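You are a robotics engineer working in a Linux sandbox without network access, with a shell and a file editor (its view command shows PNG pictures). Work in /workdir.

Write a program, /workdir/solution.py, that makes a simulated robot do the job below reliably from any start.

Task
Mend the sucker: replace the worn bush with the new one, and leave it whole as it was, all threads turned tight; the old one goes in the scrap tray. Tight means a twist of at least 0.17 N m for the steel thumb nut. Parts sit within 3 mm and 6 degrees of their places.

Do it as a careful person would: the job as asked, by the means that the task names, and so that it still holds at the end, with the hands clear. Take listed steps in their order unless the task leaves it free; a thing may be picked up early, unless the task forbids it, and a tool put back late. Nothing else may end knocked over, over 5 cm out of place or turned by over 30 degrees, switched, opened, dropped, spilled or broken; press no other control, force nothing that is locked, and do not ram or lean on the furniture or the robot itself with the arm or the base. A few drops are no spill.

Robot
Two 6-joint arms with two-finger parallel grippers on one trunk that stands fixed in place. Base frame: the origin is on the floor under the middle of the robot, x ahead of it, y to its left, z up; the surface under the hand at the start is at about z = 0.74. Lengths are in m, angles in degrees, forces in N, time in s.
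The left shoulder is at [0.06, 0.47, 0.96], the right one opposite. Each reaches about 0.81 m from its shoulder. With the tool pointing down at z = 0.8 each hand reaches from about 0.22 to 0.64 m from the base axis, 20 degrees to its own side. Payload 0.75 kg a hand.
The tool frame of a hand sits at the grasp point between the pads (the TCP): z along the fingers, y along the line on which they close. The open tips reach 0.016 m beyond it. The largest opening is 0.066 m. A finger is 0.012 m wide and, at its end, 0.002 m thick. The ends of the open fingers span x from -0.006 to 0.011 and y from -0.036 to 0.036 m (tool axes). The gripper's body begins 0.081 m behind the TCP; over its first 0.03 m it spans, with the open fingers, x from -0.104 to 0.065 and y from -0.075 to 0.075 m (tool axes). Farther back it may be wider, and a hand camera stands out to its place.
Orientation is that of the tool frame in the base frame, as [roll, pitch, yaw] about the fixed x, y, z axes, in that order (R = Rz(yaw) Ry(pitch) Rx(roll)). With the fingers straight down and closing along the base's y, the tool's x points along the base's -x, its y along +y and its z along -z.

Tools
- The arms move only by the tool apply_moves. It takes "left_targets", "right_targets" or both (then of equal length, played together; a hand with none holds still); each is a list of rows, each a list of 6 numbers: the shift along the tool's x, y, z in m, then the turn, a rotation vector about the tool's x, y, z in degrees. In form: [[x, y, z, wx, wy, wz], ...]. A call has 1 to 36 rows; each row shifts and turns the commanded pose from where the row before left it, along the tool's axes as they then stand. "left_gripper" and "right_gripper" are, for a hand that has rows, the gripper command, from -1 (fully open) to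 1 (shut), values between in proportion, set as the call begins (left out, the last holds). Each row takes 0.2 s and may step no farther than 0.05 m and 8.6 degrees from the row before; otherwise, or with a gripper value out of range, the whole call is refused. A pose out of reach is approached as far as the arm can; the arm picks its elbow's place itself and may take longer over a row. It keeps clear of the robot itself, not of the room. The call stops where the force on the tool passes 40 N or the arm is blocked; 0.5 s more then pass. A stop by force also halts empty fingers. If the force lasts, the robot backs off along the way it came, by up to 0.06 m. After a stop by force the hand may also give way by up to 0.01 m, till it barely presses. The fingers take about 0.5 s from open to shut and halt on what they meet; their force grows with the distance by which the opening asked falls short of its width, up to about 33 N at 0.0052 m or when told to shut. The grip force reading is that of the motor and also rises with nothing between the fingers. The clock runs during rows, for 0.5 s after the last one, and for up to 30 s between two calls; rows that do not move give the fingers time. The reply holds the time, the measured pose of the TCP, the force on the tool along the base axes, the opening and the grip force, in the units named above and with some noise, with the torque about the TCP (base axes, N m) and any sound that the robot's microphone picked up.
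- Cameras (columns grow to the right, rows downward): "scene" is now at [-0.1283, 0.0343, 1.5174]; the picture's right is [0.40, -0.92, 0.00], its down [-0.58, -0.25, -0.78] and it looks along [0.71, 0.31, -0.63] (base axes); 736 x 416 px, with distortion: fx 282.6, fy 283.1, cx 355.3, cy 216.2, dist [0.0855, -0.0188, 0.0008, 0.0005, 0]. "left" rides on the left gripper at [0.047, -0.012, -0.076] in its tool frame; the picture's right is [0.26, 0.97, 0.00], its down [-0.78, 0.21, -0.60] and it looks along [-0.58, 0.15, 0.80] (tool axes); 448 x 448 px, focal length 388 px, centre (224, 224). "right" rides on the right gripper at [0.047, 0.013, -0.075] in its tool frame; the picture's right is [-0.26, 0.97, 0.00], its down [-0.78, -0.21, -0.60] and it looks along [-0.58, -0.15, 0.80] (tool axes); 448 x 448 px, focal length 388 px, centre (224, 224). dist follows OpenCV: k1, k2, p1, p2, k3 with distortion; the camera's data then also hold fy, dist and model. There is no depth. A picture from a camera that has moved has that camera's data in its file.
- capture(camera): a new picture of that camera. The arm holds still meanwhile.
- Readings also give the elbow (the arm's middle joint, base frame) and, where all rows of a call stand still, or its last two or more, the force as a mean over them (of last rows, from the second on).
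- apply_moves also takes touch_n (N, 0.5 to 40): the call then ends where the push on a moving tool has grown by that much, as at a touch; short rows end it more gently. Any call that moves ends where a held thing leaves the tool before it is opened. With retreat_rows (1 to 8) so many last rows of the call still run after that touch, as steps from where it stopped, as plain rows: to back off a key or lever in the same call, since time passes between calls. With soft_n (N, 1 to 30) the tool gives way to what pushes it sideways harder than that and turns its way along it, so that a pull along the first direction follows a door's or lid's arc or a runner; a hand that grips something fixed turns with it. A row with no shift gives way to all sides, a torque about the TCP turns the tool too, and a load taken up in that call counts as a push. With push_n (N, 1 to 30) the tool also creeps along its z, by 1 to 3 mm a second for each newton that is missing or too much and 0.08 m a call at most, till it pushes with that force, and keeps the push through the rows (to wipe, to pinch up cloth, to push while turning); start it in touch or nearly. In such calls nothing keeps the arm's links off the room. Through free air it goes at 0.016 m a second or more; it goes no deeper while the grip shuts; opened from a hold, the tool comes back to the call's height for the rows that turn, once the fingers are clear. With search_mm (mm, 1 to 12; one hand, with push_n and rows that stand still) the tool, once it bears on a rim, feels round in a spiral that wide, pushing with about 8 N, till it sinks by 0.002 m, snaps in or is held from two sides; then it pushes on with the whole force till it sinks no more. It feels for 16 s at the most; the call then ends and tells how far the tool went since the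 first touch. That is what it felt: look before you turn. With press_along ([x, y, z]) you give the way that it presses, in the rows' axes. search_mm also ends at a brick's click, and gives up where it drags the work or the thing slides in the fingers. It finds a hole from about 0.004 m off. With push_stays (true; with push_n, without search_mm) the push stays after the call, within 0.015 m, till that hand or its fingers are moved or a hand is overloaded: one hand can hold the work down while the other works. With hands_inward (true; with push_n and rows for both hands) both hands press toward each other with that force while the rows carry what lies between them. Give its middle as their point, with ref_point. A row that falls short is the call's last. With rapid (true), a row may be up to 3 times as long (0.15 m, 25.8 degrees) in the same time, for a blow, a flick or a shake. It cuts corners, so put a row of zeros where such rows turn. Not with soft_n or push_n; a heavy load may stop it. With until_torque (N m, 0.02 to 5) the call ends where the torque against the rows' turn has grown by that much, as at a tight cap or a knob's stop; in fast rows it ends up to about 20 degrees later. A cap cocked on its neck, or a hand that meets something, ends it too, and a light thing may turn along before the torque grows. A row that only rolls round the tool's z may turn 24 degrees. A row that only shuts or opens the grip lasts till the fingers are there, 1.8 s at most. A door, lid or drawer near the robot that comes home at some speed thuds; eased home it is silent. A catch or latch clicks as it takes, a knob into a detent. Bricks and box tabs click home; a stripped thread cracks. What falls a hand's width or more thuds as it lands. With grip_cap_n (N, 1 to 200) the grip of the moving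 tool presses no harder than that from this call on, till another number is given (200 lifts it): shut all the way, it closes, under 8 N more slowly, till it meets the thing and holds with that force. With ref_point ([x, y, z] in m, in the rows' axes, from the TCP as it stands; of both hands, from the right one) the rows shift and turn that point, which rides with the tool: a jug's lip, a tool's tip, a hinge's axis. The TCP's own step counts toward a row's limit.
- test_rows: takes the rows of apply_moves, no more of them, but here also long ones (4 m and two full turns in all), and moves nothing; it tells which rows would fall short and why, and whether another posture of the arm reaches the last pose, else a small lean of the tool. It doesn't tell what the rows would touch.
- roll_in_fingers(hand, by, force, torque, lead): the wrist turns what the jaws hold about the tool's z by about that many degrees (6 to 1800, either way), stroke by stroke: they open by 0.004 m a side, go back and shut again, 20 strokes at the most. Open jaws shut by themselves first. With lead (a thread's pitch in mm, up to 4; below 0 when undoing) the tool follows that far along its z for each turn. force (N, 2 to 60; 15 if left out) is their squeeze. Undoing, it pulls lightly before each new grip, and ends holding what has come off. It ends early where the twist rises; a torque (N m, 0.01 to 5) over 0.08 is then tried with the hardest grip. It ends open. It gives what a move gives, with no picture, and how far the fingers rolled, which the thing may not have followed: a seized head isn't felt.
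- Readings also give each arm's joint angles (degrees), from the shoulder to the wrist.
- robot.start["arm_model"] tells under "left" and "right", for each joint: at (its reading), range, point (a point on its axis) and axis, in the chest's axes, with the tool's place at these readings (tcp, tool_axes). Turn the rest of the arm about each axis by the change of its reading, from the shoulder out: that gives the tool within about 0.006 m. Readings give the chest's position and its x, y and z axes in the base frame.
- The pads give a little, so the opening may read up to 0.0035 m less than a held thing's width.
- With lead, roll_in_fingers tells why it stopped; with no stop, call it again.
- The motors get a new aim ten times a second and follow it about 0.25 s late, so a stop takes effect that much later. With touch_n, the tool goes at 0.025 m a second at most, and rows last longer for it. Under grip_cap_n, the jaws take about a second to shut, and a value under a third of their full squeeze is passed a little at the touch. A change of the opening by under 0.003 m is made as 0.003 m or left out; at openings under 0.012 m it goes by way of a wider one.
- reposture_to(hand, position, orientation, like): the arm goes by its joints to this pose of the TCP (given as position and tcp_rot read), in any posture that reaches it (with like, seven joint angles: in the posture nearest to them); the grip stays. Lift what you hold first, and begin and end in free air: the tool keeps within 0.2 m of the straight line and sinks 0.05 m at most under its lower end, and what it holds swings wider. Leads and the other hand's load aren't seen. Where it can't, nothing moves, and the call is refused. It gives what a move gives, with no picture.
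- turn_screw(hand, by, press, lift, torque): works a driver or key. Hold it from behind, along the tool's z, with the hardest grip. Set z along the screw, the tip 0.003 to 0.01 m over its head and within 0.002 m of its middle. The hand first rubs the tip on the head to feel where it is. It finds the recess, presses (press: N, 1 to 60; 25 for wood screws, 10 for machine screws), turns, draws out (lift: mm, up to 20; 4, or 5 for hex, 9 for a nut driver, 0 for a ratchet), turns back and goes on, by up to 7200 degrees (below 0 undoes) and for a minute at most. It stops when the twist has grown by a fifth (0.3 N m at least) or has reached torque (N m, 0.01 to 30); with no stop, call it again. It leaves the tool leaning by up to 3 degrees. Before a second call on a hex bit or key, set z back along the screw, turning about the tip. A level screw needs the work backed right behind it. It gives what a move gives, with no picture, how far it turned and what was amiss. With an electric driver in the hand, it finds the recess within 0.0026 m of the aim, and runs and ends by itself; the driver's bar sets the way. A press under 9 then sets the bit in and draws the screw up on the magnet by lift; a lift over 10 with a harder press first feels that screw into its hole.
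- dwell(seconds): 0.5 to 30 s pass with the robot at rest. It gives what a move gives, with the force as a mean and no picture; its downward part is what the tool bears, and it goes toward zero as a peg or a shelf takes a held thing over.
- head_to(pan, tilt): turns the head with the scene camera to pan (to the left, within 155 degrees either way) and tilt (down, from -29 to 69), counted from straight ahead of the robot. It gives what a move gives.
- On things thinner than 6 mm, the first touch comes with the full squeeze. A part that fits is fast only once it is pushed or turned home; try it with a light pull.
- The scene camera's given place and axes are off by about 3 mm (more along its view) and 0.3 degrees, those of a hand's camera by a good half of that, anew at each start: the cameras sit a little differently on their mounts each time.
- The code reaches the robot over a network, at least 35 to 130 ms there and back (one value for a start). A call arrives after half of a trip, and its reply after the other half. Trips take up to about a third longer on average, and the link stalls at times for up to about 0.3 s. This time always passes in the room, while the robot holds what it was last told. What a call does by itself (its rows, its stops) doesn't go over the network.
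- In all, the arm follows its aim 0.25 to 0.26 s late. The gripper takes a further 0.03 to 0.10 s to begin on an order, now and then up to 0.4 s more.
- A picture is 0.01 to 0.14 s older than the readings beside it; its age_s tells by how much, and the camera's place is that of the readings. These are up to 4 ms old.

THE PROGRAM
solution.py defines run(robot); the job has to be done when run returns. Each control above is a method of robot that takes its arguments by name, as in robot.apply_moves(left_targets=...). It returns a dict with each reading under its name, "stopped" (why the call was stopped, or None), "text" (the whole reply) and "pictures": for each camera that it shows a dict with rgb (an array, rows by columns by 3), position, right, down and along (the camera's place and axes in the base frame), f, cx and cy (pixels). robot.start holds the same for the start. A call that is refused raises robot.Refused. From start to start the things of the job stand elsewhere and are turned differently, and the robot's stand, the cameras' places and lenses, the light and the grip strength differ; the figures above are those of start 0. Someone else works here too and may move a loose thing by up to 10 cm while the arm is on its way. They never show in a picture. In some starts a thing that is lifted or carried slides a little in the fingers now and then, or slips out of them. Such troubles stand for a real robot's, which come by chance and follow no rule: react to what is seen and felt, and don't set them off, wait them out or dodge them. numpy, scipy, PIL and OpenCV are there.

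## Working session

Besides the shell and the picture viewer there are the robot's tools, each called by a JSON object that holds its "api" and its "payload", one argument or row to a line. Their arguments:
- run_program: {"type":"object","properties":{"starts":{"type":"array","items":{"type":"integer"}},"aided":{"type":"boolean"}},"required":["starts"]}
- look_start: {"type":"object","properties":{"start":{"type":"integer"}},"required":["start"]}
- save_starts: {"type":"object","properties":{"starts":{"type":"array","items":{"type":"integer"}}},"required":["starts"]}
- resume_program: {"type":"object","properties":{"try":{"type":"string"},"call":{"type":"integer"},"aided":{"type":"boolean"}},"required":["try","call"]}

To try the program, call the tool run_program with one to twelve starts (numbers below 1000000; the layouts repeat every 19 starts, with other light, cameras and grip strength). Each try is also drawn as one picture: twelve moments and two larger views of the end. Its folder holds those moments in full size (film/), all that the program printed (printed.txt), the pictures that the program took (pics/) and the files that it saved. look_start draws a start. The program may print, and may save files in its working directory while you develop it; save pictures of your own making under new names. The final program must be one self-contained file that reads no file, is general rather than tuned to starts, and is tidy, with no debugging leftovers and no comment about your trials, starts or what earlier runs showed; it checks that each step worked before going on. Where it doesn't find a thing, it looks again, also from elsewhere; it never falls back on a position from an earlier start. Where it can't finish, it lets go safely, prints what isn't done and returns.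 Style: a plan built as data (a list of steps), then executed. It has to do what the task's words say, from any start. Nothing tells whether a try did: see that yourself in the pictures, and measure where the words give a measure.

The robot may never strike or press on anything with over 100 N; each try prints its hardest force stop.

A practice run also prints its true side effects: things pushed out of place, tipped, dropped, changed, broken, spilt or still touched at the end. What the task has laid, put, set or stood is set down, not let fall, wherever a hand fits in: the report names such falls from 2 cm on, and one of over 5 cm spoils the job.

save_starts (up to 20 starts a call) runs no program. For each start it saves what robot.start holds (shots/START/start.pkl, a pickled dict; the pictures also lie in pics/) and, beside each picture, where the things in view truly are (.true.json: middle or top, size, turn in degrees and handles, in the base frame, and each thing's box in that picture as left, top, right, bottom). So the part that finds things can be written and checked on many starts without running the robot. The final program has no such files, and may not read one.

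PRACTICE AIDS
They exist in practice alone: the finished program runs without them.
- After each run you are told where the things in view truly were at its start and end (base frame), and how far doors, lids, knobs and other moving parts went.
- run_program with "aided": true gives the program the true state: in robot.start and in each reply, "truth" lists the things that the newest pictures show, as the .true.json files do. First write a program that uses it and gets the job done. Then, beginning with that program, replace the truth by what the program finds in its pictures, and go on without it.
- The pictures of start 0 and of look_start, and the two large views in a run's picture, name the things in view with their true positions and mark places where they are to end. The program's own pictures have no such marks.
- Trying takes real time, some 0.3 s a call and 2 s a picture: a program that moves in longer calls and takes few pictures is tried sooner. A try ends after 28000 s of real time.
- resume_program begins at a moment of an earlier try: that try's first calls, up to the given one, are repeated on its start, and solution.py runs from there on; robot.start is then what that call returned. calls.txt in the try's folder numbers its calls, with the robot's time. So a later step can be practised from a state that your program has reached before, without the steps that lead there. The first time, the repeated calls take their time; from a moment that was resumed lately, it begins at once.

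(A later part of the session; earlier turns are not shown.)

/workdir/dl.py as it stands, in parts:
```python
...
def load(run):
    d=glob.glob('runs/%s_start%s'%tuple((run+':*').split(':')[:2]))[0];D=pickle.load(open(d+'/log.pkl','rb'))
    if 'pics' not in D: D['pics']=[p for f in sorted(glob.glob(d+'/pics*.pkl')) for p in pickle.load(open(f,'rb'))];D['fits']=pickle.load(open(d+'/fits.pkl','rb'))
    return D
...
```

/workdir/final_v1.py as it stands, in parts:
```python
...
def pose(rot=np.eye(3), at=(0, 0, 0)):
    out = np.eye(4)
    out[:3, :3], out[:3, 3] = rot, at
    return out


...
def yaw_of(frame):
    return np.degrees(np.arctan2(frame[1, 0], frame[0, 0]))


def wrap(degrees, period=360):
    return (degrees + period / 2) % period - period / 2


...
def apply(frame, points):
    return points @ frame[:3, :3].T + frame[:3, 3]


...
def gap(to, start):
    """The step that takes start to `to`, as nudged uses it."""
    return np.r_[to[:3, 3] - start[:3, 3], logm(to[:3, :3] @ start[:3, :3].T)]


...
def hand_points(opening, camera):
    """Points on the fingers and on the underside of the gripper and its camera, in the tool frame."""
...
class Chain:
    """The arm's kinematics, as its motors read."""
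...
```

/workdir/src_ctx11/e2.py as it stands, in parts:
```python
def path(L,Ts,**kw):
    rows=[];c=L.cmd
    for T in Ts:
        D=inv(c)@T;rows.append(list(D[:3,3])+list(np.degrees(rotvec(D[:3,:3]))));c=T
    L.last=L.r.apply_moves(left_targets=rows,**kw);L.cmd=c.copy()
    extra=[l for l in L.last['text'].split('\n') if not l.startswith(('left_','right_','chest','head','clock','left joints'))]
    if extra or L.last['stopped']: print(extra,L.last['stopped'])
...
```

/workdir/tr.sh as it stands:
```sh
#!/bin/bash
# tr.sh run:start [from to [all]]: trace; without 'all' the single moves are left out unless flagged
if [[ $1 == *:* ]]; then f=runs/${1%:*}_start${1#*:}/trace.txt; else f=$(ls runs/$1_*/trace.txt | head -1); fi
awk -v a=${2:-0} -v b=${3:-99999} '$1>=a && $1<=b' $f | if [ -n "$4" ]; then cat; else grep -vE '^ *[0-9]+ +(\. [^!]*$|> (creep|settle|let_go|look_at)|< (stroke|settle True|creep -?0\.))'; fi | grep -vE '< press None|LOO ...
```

```bash
cd /workdir; ./tr.sh 063:231 564 580 all | cut -c1-200; ./tr.sh 063:231 676 684 all | cut -c1-200; python3 - <<'X'
import pickle
D=pickle.load(open('/workdir/runs/063_start231/log.pkl','rb'))
for n,name,kw,r in D['log']:
    if n in (566,569,575,600,679): print(n,r['left_joint angles'],r['left_position'],r['left_tcp_rot'],r['text'][:300].replace('\n',' | '))
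print(D['start']['arm_model']['left']['range'])
X
```

```text
564 < scan worn bush True REST -180 0.80/256 foot [9.9 -299.6 -3.2] mid [9.8 -299.6] tilt 0.4 | true [11 -301] foot 0 tilt 180
564 ##### scrap worn bush
564 < stance (54.63,0)
564 < stance (54.63,0)
564 > reach_for worn bush 0
566 pads [24.2 -310.7 85] hd 58 lag [0 0 0 0.5 0 -0.5] eff 0.0 w 49.0 g 0 F [0 0 -3] Tz 0.21 tw 0.09 
567 < scan worn bush True REST -180 0.69/98 foot [8.4 -300.6 -1] mid [8.4 -300.7] tilt 0.3 | true [11 -301] foot 0 tilt 180
569 pads [8.5 -302.1 67.2] hd 58 lag [0 -0.1 0.1 0.8 0.2 -0.8] eff -0.4 w 49.0 g 0 F [-1 -3 -3] Tz 0.19 tw 0.08 
570 < locate worn bush True REST -180 0.68/101 foot [9.2 -301.1 -0.7] mid [9.2 -301.1] tilt 0.1 | true [11 -301] foot 0 tilt 180
570 > creep @[14.4 -304.5 29.3] force=3 near=1
572 pads [9.9 -301.2 66.2] hd 57 lag [0 0 0.2 0.5 0.2 -0.5] eff -0.1 w 49.0 g 0 F [0 -3 -3] Tz 0.18 tw 0.09 
574 pads [10.2 -300.2 65.9] hd 55 lag [0 0 0 -0.1 0 0.4] eff -0.1 w 49.0 g 0 F [2 7 -4] Tz -0.2 tw -0.03 
576 pads [11.6 -300.3 64.5] hd 55 lag [0 0 -0.1 1.1 0.2 -0.6] eff 0.0 w 49.0 g 0 F [0 -3 -2] Tz 0.18 tw 0.01 
578 pads [10.8 -298.6 65.6] hd 55 lag [0 0 0 -0.3 0 0.5] eff 0.1 w 49.0 g 0 F [1 8 -3] Tz -0.21 tw -0.04 
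580 pads [11 -299.7 65] hd 55 lag [0 0 0 0.4 0.1 -0.3] eff 0.0 w 49.0 g 0 F [0 2 -5] Tz 0.2 tw 0.06 
676 pads [17.2 -290.1 60.7] hd 53 lag [0 0 0.1 0.6 0.1 -0.6] eff -0.1 w 49.0 g 0 F [-1 -2 -3] Tz 0.23 tw 0.09 
678 pads [15.4 -290.2 60.5] hd 53 lag [0 0 0.1 0.7 0 -0.6] eff 0.1 w 49.0 g 0 F [0 -2 -3] Tz 0.24 tw 0.09 
680 pads [15.6 -290.5 59.8] hd 53 lag [0 0 0 0.9 0.2 -0.8] eff 0.0 w 49.0 g 0 F [0 -3 -3] Tz 0.2 tw 0.07 
680 < creep 40.97
683 pads [23.5 -313.3 81.7] hd 50 lag [0 0 0.1 0.3 0.1 -0.4] eff -0.3 w 49.0 g 0 F [0 -2 -4] Tz 0.25 tw 0.11 
684 < locate worn bush True REST -180 0.56/124 foot [9.1 -301.3 -0] mid [9.4 -301.5] tilt 1.5 | true [11 -301] foot 0 tilt 180
566 [20.6, -11.5, 0.0, 114.4, 1.3, 76.8, 21.4] [0.3318, 0.3633, 0.999] [-178.7, -0.2, -178.9] clock: 789.2 | left_position: [0.3318, 0.3633, 0.999] | left_tcp_rot: [-178.7, -0.2, -178.9] | left_ft_force: [0.5, -0.1, 1.7] | left_torque: [0.13, 0.26, -0.01] | left_gripper_width: 0.049 | left_grip_force: 0.1 | left_joint angles: [20.6, -11.5, 0.0, 114.4, 1.3, 76.8, 21.4] | left_elbow: [0.0592, 0.47, 1.266] | rig
569 [20.6, -11.5, 0.0, 114.4, 1.3, 76.8, 21.4] [0.3319, 0.3632, 0.9987] [-178.7, -0.2, -178.9] clock: 796.4 | left_position: [0.3319, 0.3632, 0.9987] | left_tcp_rot: [-178.7, -0.2, -178.9] | left_ft_force: [-0.7, -0.3, 1.1] | left_torque: [0.13, 0.27, -0.08] | left_gripper_width: 0.049 | left_grip_force: 0.1 | left_joint angles: [20.6, -11.5, 0.0, 114.4, 1.3, 76.8, 21.4] | left_elbow: [0.0592, 0.47, 1.266] | r
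575 [20.6, -11.5, 0.0, 114.4, 1.3, 76.8, 21.4] [0.3319, 0.3632, 0.9987] [-178.7, -0.2, -178.9] clock: 801.0 | left_position: [0.3319, 0.3632, 0.9987] | left_tcp_rot: [-178.7, -0.2, -178.9] | left_ft_force: [-0.1, -1.0, 1.2] | left_torque: [0.15, 0.23, -0.01] | left_gripper_width: 0.049 | left_grip_force: 0.2 | left_joint angles: [20.6, -11.5, 0.0, 114.4, 1.3, 76.8, 21.4] | left_elbow: [0.0592, 0.47, 1.266] | r
600 [20.6, -11.5, 0.0, 114.4, 1.3, 76.8, 21.4] [0.3319, 0.3632, 0.9987] [-178.7, -0.2, -178.9] clock: 822.1 | left_position: [0.3319, 0.3632, 0.9987] | left_tcp_rot: [-178.7, -0.2, -178.9] | left_ft_force: [0.7, -0.4, 1.0] | left_torque: [0.13, 0.24, -0.01] | left_gripper_width: 0.049 | left_grip_force: 0.0 | left_joint angles: [20.6, -11.5, 0.0, 114.4, 1.3, 76.8, 21.4] | left_elbow: [0.0592, 0.47, 1.266] | ri
679 [20.6, -11.5, 0.0, 114.4, 1.3, 76.8, 21.4] [0.332, 0.3632, 0.9987] [-178.7, -0.2, -178.9] clock: 889.4 | left_position: [0.332, 0.3632, 0.9987] | left_tcp_rot: [-178.7, -0.2, -178.9] | left_ft_force: [0.7, 0.3, 1.6] | left_torque: [0.1, 0.21, 0.0] | left_gripper_width: 0.049 | left_grip_force: 0.0 | left_joint angles: [20.6, -11.5, 0.0, 114.4, 1.3, 76.8, 21.4] | left_elbow: [0.0592, 0.47, 1.266] | right_p
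[[-175.0, 175.0], [-104.0, 70.0], [0.0, 0.0], [2.0, 178.0], [-175.0, 175.0], [-105.0, 126.0], [-175.0, 175.0]]
```

```bash
cd /workdir; python3 - <<'X'
import pickle
D=pickle.load(open('/workdir/runs/063_start231/log.pkl','rb'))
for n,name,kw,r in D['log']:
    if n in (565,566,568,571,599): print(n,name,r['right_joint angles'],r['right_position'],r['right_tcp_rot'],r['right_elbow'],r['stopped'],[l for l in r['text'].split('\n') if ':' not in l[:22] or 'reach' in l])
X
```

```text
565 apply_moves [79.3, 36.3, 0.0, 90.0, -44.7, 21.5, 58.6] [0.2194, 0.0969, 0.8371] [-178.1, 40.5, -121.2] [0.102, -0.248, 1.167] None ["right hand out of reach, approached as far as the arm can: row 31 (row 31: the arm would meet the robot's body; short by 0.013 m and 0.0 degrees)", "right joints allow a turn about the tool's z of: [70.0, -10.0]"]
566 reposture_to [79.3, 36.3, 0.0, 90.0, -44.2, 21.6, 58.0] [0.2189, 0.0965, 0.8365] [-178.1, 40.3, -121.1] [0.102, -0.248, 1.167] None []
568 apply_moves [78.6, 41.0, 0.0, 84.9, -43.6, 21.2, 57.0] [0.2282, 0.1135, 0.8196] [-178.3, 40.6, -121.3] [0.1079, -0.2331, 1.147] None ["right hand out of reach, approached as far as the arm can: row 6 (row 6: the arm would meet the robot's body; short by 0.009 m and 0.0 degrees)", "right joints allow a turn about the tool's z of: [70.0, 0.0]"]
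571 apply_moves [78.6, 41.0, 0.0, 84.9, -43.7, 21.5, 57.7] [0.2284, 0.1127, 0.8193] [-178.6, 40.5, -122.1] [0.1079, -0.2331, 1.147] None ["right hand out of reach, approached as far as the arm can: row 1 (row 1: the arm would meet the robot's body; short by 0.006 m and 1.0 degrees)", "right joints allow a turn about the tool's z of: [70.0, 0.0]"]
599 apply_moves [78.3, 41.0, 0.0, 85.7, -44.6, 21.7, 62.6] [0.2322, 0.1065, 0.8145] [178.7, 40.0, -127.5] [0.1093, -0.2329, 1.147] None ["right hand out of reach, approached as far as the arm can: row 1 (row 1: the arm would meet the robot's body; short by 0.015 m and 2.0 degrees)", "right joints allow a turn about the tool's z of: [60.0, 0.0]"]
```

View /workdir/runs/063_start231/film.png

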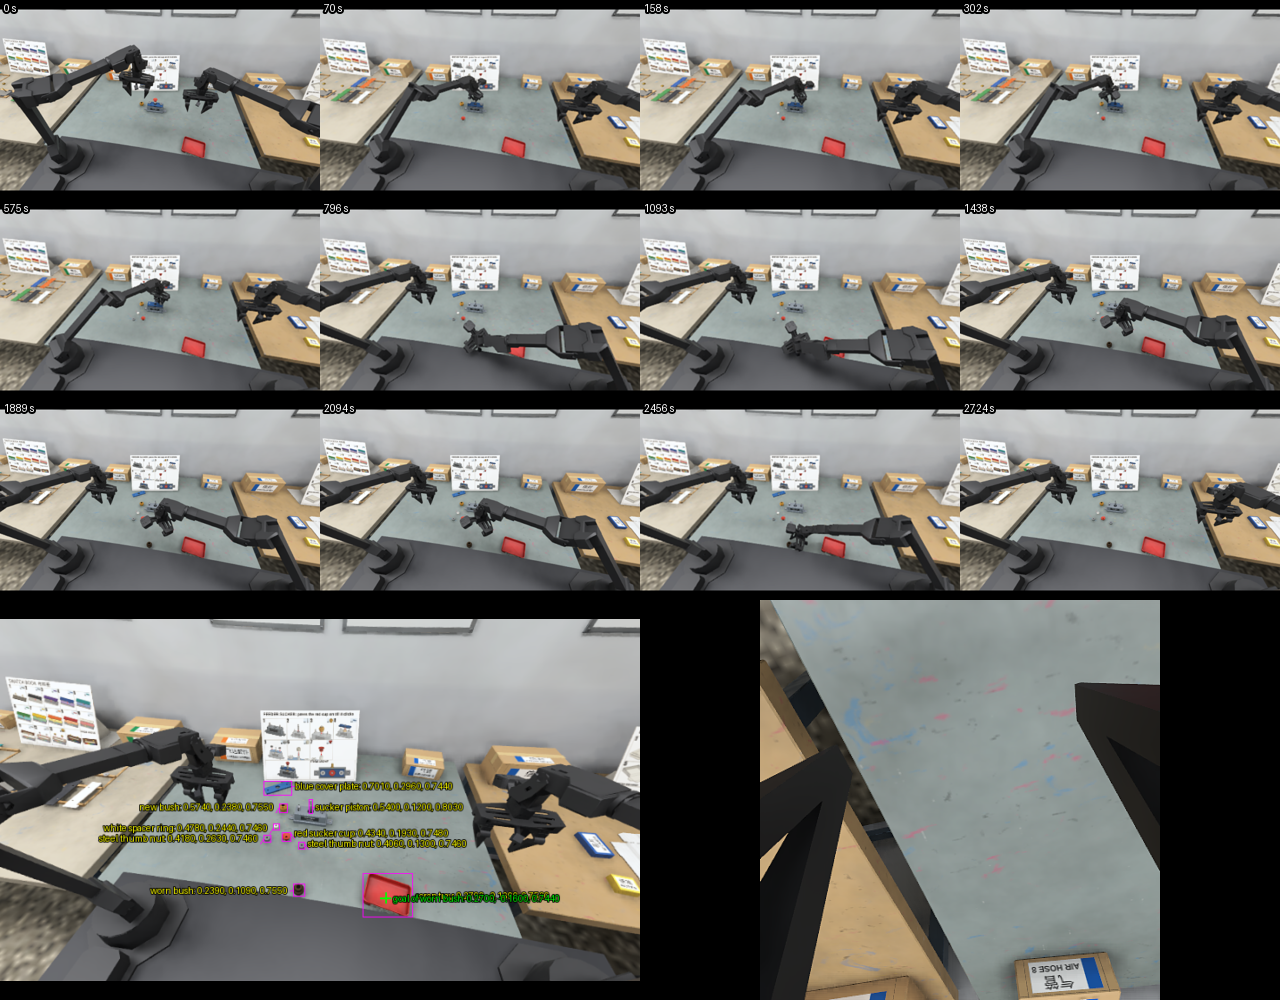

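```bash
cd /workdir; cat > t44.py <<'X'
import pickle,glob,sys
sys.path.insert(0,'/workdir')
import importlib.util
spec=importlib.util.spec_from_file_location('s','/workdir/final_v1.py');s=importlib.util.module_from_spec(spec);spec.loader.exec_module(s)
import numpy as np
from scipy.spatial.transform import Rotation
np.set_printoptions(suppress=True,precision=0)
for f in sorted(glob.glob('/workdir/runs/*/log.pkl')):
    try: D=pickle.load(open(f,'rb'))
    except Exception as e: continue
    last=None;c=0
    for n,name,kw,r in D.get('log',[]):
        t=r.get('text','')
        if "meet the robot" in t or 'meet the other' in t:
            side='left' if 'left hand out' in t else 'right'
            T=s.pose(Rotation.from_euler('xyz',r[side+'_tcp_rot'],degrees=True).as_matrix(),1000*np.array(r[side+'_position']))
            if last is not None and np.linalg.norm(s.gap(T,last)*[1,1,1,200,200,200])<25: continue
            last=T
            ch=s.Chain(D['start'],side)
            P=s.apply(T,s.hand_points(49,np.array([47,13 if side=='right' else -12,-75])))
            c+=1
            if c<9: print(f[14:27],n,side,T[:3,3],'hd',round(s.wrap(s.yaw_of(T)+180)),'wrist',s.apply(T,ch.wrist),'minx',P[P[:,0].argmin()],t[t.index('would meet'):][:30])
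X
python3 t44.py | head -60
```

```text
063_start231/ 565 right [219.  97. 837.] hd 59 wrist [147. -11. 989.] minx [123.  87. 878.] would meet the robot's body; s
063_start231/ 568 right [228. 114. 820.] hd 59 wrist [156.   6. 971.] minx [132. 103. 861.] would meet the robot's body; s
063_start231/ 623 right [238. 103. 813.] hd 52 wrist [160.   1. 966.] minx [142. 101. 857.] would meet the robot's body; s
063_start231/ 682 right [217.  99. 835.] hd 51 wrist [130.   1. 986.] minx [120. 102. 876.] would meet the robot's body; s
063_start231/ 695 right [226. 111. 818.] hd 47 wrist [141.  13. 969.] minx [131. 116. 862.] would meet the robot's body; s
063_start231/ 795 right [232. 101. 812.] hd 40 wrist [149.  11. 969.] minx [140. 114. 862.] would meet the robot's body; s
063_start231/ 803 right [228. 101. 783.] hd 96 wrist [239. -21. 940.] minx [156.  64. 850.] would meet the robot's body; s
063_start231/ 876 right [215. 100. 834.] hd 43 wrist [115.  14. 984.] minx [119. 116. 875.] would meet the robot's body; s
```

```bash
cd /workdir; ./tr.sh 063:228 540 700 | grep -v "< sight" | cut -c1-170 | head -70
```

```text
542 > retrieve plate
544 < locate plate False 0.42/247 foot [0 0 75.6] mid [0 0] tilt 0.0 | true [2 -56] foot 0 tilt 0
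546 < locate plate False 0.38/256 foot [0 0 75.6] mid [0 0] tilt 0.0 | true [2 -56] foot 0 tilt 0
546 > search plate
548 < scan plate True 0.87/299 foot [2.2 -55.5 -0.6] mid [2.1 -55.4] tilt 0.6 | true [2 -56] foot 0 tilt 0
548 ##### put_on plate
548 > carry_to_pin plate
548 < stance (-44.90,0)
548 > reach_for plate 0
550 < scan plate True 0.75/211 foot [1.7 -55.9 0.1] mid [1.7 -55.9] tilt 0.5 | true [2 -56] foot 0 tilt 0
552 < locate plate True 0.73/210 foot [1.8 -55.7 0] mid [1.8 -55.8] tilt 0.9 | true [2 -56] foot 0 tilt 0
558 < creep 18.60
561 < locate plate True 0.73/120 foot [2.1 -55.8 -0.4] mid [2.1 -55.8] tilt 0.2 | true [2 -56] foot 0 tilt 0
563 < locate plate True 0.72/116 foot [1.9 -55.8 -0.5] mid [1.9 -55.7] tilt 0.6 | true [2 -56] foot 0 tilt 0
566 < creep 7.50
569 < locate plate True 0.74/211 foot [2.1 -55.8 0.2] mid [2.1 -55.7] tilt 0.5 | true [2 -56] foot 0 tilt 0
571 < locate plate True 0.73/210 foot [2.3 -55.5 0.1] mid [2.3 -55.6] tilt 0.7 | true [2 -56] foot 0 tilt 0
573 < creep 18.41
576 < locate plate True 0.79/117 foot [2.4 -55.8 0.1] mid [2.4 -55.7] tilt 0.6 | true [2 -56] foot 0 tilt 0
578 < locate plate True 0.74/115 foot [2.5 -55.6 0.3] mid [2.5 -55.7] tilt 0.6 | true [2 -56] foot 0 tilt 0
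582 < creep 6.82
585 < locate plate True 0.80/300 foot [2.7 -55.5 -0.3] mid [2.7 -55.5] tilt 0.4 | true [2 -56] foot 0 tilt 0
587 < locate plate True 0.72/288 foot [2.8 -55.1 -0.3] mid [2.8 -55.1] tilt 0.6 | true [2 -56] foot 0 tilt 0
590 < creep 7.31
593 < locate plate True 0.75/211 foot [2.1 -55.8 0.1] mid [2.1 -55.7] tilt 0.4 | true [2 -56] foot 0 tilt 0
595 < locate plate True 0.72/212 foot [2.3 -55.5 0.1] mid [2.2 -55.5] tilt 0.8 | true [2 -56] foot 0 tilt 0
597 < creep 18.25
600 < locate plate True 0.77/115 foot [2.2 -55.8 0.1] mid [2.2 -55.8] tilt 0.6 | true [2 -56] foot 0 tilt 0
602 < locate plate True 0.71/116 foot [2.7 -55.8 -0.7] mid [2.7 -55.7] tilt 0.7 | true [2 -56] foot 0 tilt 0
605 < creep 7.65
608 < locate plate True 0.82/300 foot [2.7 -55.2 -0.4] mid [2.7 -55.2] tilt 0.4 | true [3 -55] foot 0 tilt 0
610 < locate plate True 0.70/287 foot [2.6 -54.9 -0.1] mid [2.6 -54.8] tilt 0.6 | true [3 -55] foot 0 tilt 0
613 < creep 6.92
614 < reach_for RAISED Trouble the fingers could not be put round the plate
614 < carry_to_pin RAISED Trouble the fingers could not be put round the plate
614 STEP RAISED the fingers could not be put round the plate
614 > recover
617 ##### put_on plate
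617 > carry_to_pin plate
617 < stance (-44.90,0)
617 > reach_for plate 0
619 < locate plate True 0.77/116 foot [2.7 -55.3 -0.2] mid [2.7 -55.2] tilt 0.6 | true [3 -55] foot 0 tilt 0
621 < locate plate True 0.73/115 foot [2.9 -54.9 0.1] mid [2.8 -54.9] tilt 0.5 | true [3 -55] foot 0 tilt 0
625 < creep 7.02
628 < locate plate True 0.75/211 foot [2.8 -55.1 0.1] mid [2.8 -55] tilt 0.5 | true [3 -55] foot 0 tilt 0
630 < locate plate True 0.71/210 foot [2.9 -54.8 0.1] mid [2.9 -54.9] tilt 0.9 | true [3 -55] foot 0 tilt 0
632 < creep 18.07
635 < locate plate True 0.73/119 foot [3.1 -55 -0.4] mid [3.1 -55] tilt 0.1 | true [3 -55] foot 0 tilt 0
637 < locate plate True 0.71/116 foot [3.3 -54.7 -0.6] mid [3.3 -54.7] tilt 0.5 | true [3 -55] foot 0 tilt 0
640 < creep 7.98
643 < locate plate True 0.74/213 foot [3.1 -54.7 -0] mid [3.1 -54.7] tilt 0.5 | true [4 -54] foot 0 tilt 0
645 < locate plate True 0.70/210 foot [3.5 -54.5 0] mid [3.5 -54.6] tilt 1.0 | true [4 -54] foot 0 tilt 0
648 < creep 18.32
651 < reach_for RAISED Trouble the left hand was stopped on its way
651 < carry_to_pin RAISED Trouble the left hand was stopped on its way
651 STEP RAISED the left hand was stopped on its way
651 > recover
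654 ##### put_on plate
654 > carry_to_pin plate
654 < stance (-44.90,0)
654 > reach_for plate 0
656 < locate plate True 0.77/117 foot [3.4 -54.8 0] mid [3.4 -54.7] tilt 0.6 | true [4 -54] foot 0 tilt 0
658 < locate plate True 0.69/114 foot [3.9 -54.5 -0.5] mid [3.8 -54.5] tilt 0.5 | true [4 -54] foot 0 tilt 0
661 < creep 7.51
664 < locate plate True 0.75/211 foot [3.5 -54.7 0.2] mid [3.5 -54.6] tilt 0.4 | true [4 -54] foot 0 tilt 0
666 < locate plate True 0.70/209 foot [3.7 -54.4 0] mid [3.7 -54.5] tilt 1.0 | true [4 -54] foot 0 tilt 0
668 < creep 18.37
671 < locate plate True 0.79/123 foot [3.7 -54.7 0.3] mid [3.7 -54.7] tilt 0.6 | true [4 -54] foot 0 tilt 0
673 < locate plate True 0.70/122 foot [3.9 -54.5 -0.6] mid [3.9 -54.5] tilt 0.5 | true [4 -54] foot 0 tilt 0
676 < creep 7.48
```

```bash
cd /workdir; ./tr.sh 063:232 405 430 | grep -E "scan|locate plate|RAISED" | cut -c1-170 | head; ./tr.sh 063:232 535 646 | grep -E "scan|locate plate|RAISED|held" | cut -c1-170 | awk 'NR<5 || NR>22'; echo; ./tr.sh 063:227 533 665 | grep -E "scan|locate plate|RAISED|held|> (park|push|thread)" | cut -c1-170
```

```text
407 < locate plate False 0.40/243 foot [0 0 75.6] mid [0 0] tilt 0.0 | true [11 -160] foot 0 tilt 26
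409 < locate plate False 0.40/253 foot [0 0 75.6] mid [0 0] tilt 0.0 | true [11 -160] foot 0 tilt 26
411 < scan plate False foot [-17.7 -8.3 0] mid [-17.7 -8.3] tilt 0.0 | true [11 -160] foot 0 tilt 26
413 < scan plate False foot [-17.7 -8.3 0] mid [-17.7 -8.3] tilt 0.0 | true [11 -160] foot 0 tilt 26
417 < scan plate True 0.45/284 foot [11 -161.9 4.7] mid [11 -161.9] tilt 1.0 | true [11 -160] foot 0 tilt 26
539 < see_held new bush 0.64/135 moved [0 0 2] [-0.2 0.3 -0] foot [-0.3 -0.5 37.8] tilt 0.5 | true [0 0] foot 38 tilt 0
545 < scan plate False 0.30/187 foot [11 -161.9 4.7] mid [11 -161.9] tilt 1.0 | true [11 -160] foot 0 tilt 26
545 < scan plate False 0.30/187 foot [11 -161.9 4.7] mid [11 -161.9] tilt 1.0 | true [11 -160] foot 0 tilt 26
547 < scan plate False foot [11 -161.9 4.7] mid [11 -161.9] tilt 1.0 | true [11 -160] foot 0 tilt 26
591 < scan plate False 0.57/201 foot [31.7 -161.6 4.5] mid [31.6 -161.6] tilt 0.4 | true [11 -160] foot 0 tilt 26
594 < scan plate False 0.44/293 foot [31.7 -161.6 4.5] mid [31.6 -161.6] tilt 0.4 | true [11 -160] foot 0 tilt 26
596 < scan plate False foot [31.7 -161.6 4.5] mid [31.6 -161.6] tilt 0.4 | true [11 -160] foot 0 tilt 26
598 < scan plate False 0.54/296 foot [31.7 -161.6 4.5] mid [31.6 -161.6] tilt 0.4 | true [11 -160] foot 0 tilt 26
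601 < scan plate False foot [31.7 -161.6 4.5] mid [31.6 -161.6] tilt 0.4 | true [11 -160] foot 0 tilt 26
603 < scan plate False foot [31.7 -161.6 4.5] mid [31.6 -161.6] tilt 0.4 | true [11 -160] foot 0 tilt 26
605 < scan plate False foot [31.7 -161.6 4.5] mid [31.6 -161.6] tilt 0.4 | true [11 -160] foot 0 tilt 26
607 < scan plate False foot [31.7 -161.6 4.5] mid [31.6 -161.6] tilt 0.4 | true [11 -160] foot 0 tilt 26
610 < scan plate False foot [31.7 -161.6 4.5] mid [31.6 -161.6] tilt 0.4 | true [11 -160] foot 0 tilt 26
612 < scan plate False 0.37/152 foot [31.7 -161.6 4.5] mid [31.6 -161.6] tilt 0.4 | true [11 -160] foot 0 tilt 26
614 < scan plate False foot [31.7 -161.6 4.5] mid [31.6 -161.6] tilt 0.4 | true [11 -160] foot 0 tilt 26
614 < search RAISED Trouble the plate is nowhere to be seen
614 < reach_for RAISED Trouble the plate is nowhere to be seen
614 < carry_to_pin RAISED Trouble the plate is nowhere to be seen
614 STEP RAISED the plate is nowhere to be seen
620 < scan plate True 0.44/162 foot [14.7 -160.7 -0.7] mid [14.7 -160.7] tilt 0.1 | true [11 -160] foot 0 tilt 26
622 < scan plate True 0.45/197 foot [8.7 -160.3 3] mid [8.7 -160.2] tilt 1.4 | true [11 -160] foot 0 tilt 26
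624 < locate plate True 0.45/180 foot [15 -160.7 4.5] mid [15 -160.7] tilt 0.6 | true [11 -160] foot 0 tilt 26
630 < carry_to_pin RAISED Trouble the fingers missed the plate
630 STEP RAISED the fingers missed the plate
635 < scan plate True 0.76/205 foot [13.2 -157.5 0.6] mid [13.2 -157.5] tilt 0.3 | true [13 -157] foot 0 tilt 0
637 < locate plate True 0.70/210 foot [13 -157.3 0.7] mid [13 -157.3] tilt 0.3 | true [13 -157] foot 0 tilt 0
645 < see_held plate 0.74/164 moved [0.5 0.1 -0.1] [-0.4 -0.1 -0.2] foot [16.4 -154.2 18.7] tilt 0.9 | true [17 -153] foot 17 tilt 1

533 < locate plate False 0.47/243 foot [0 0 75.6] mid [0 0] tilt 0.0 | true [19 -140] foot 0 tilt 19
535 < locate plate False 0.42/256 foot [0 0 75.6] mid [0 0] tilt 0.0 | true [19 -140] foot 0 tilt 19
537 < scan plate True 0.47/199 foot [20 -139.2 4.5] mid [20 -139.2] tilt 0.1 | true [19 -140] foot 0 tilt 19
539 < scan plate False 0.27/160 foot [20 -139.2 4.5] mid [20 -139.2] tilt 0.1 | true [19 -140] foot 0 tilt 19
539 < scan plate False 0.27/160 foot [20 -139.2 4.5] mid [20 -139.2] tilt 0.1 | true [19 -140] foot 0 tilt 19
542 < scan plate True 0.31/154 foot [32.1 -149.8 -1.8] mid [32.1 -149.8] tilt 0.6 | true [19 -140] foot 0 tilt 19
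544 < scan plate True 0.40/175 foot [28.1 -147.9 4.5] mid [28.1 -147.9] tilt 0.1 | true [19 -140] foot 0 tilt 19
546 < locate plate True 0.44/179 foot [25.4 -145.8 5.1] mid [25.4 -145.8] tilt 0.1 | true [19 -140] foot 0 tilt 19
557 < see_held plate 0.41/166 moved [2.6 0.4 1.2] [-0.4 0.2 -0.1] foot [24.7 -139.8 23.4] tilt 1.4 | true [21 -136] foot 17 tilt 19
559 > thread_on plate 6
560 < see_held plate 0.44/165 moved [0.3 0 -0.2] [0.1 0.1 -0] foot [0 -0.9 123.9] tilt 0.6 | true [6 -1] foot 117 tilt 19
574 < see_held plate 0.46/161 moved [3.8 -0.8 1.3] [2.8 -0.6 -0.2] foot [2.6 -1.2 82.7] tilt 2.2 | true [5 0] foot 75 tilt 19
585 < see_held plate 0.43/164 moved [1 -0.1 -1] [4 -1.3 0.2] foot [0.3 -0.2 71.4] tilt 4.0 | true [1 0] foot 66 tilt 17
585 > push_home plate
589 < see_held plate 0.68/169 moved [0.5 0.2 0.8] [13.5 0.7 0.4] foot [1.3 0.4 72.1] tilt 16.0 | true [1 -1] foot 67 tilt 17
594 < see_held plate 0.70/164 moved [-2.8 2.8 5.9] [2.2 -0.6 -0.1] foot [0.3 0.5 72.6] tilt 16.7 | true [1 -1] foot 67 tilt 17
599 < see_held plate 0.70/158 moved [-1.1 0.7 1.8] [0.9 0.3 -0.1] foot [0.1 0.9 73.1] tilt 16.8 | true [1 -1] foot 67 tilt 17
604 < see_held plate 0.75/187 moved [-0.4 0 0.4] [1.5 -0.1 0.2] foot [0 1.2 73.1] tilt 17.5 | true [1 0] foot 67 tilt 16
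609 < see_held plate 0.75/187 moved [-0.1 -0.1 -0.1] [0.1 -0.1 -0] foot [0.2 0.7 74.7] tilt 16.2 | true [1 -1] foot 68 tilt 15
614 < see_held plate 0.78/186 moved [-0.1 0 -0.1] [0.1 -0.8 0.3] foot [0.2 1.1 73.4] tilt 15.7 | true [1 0] foot 68 tilt 15
619 < see_held plate 0.77/187 moved [0 0 -0.1] [0 0 0] foot [0.2 1 73.6] tilt 15.0 | true [1 0] foot 68 tilt 15
628 < see_held plate 0.76/187 moved [0 -0.2 -0.1] [0 0.4 -0.2] foot [0 1.4 73.3] tilt 13.8 | true [1 0] foot 69 tilt 13
635 < see_held plate 0.77/187 moved [-0.1 0 0] [0.2 0.1 0] foot [-0.3 1.2 74.2] tilt 13.2 | true [1 0] foot 69 tilt 13
636 < push_home RAISED Trouble the plate does not go home
636 STEP RAISED the plate does not go home
644 < locate plate True 0.76/180 foot [-0.4 -0.4 62] mid [-0.4 -0.3] tilt 2.3 | true [0 0] foot 60 tilt 0
646 < locate plate True 0.78/152 foot [0.5 0 60.6] mid [0.5 -0] tilt 0.4 | true [0 0] foot 60 tilt 0
653 > push_home plate
661 < see_held plate 0.75/127 moved [0.1 0 0.2] [-0.3 0.4 0.3] foot [0.2 -0.3 60.5] tilt 0.5 | true [-1 0] foot 60 tilt 0
665 < locate plate True 0.84/152 foot [-0.8 -0.5 61] mid [-0.8 -0.5] tilt 0.1 | true [-1 0] foot 60 tilt 0
```

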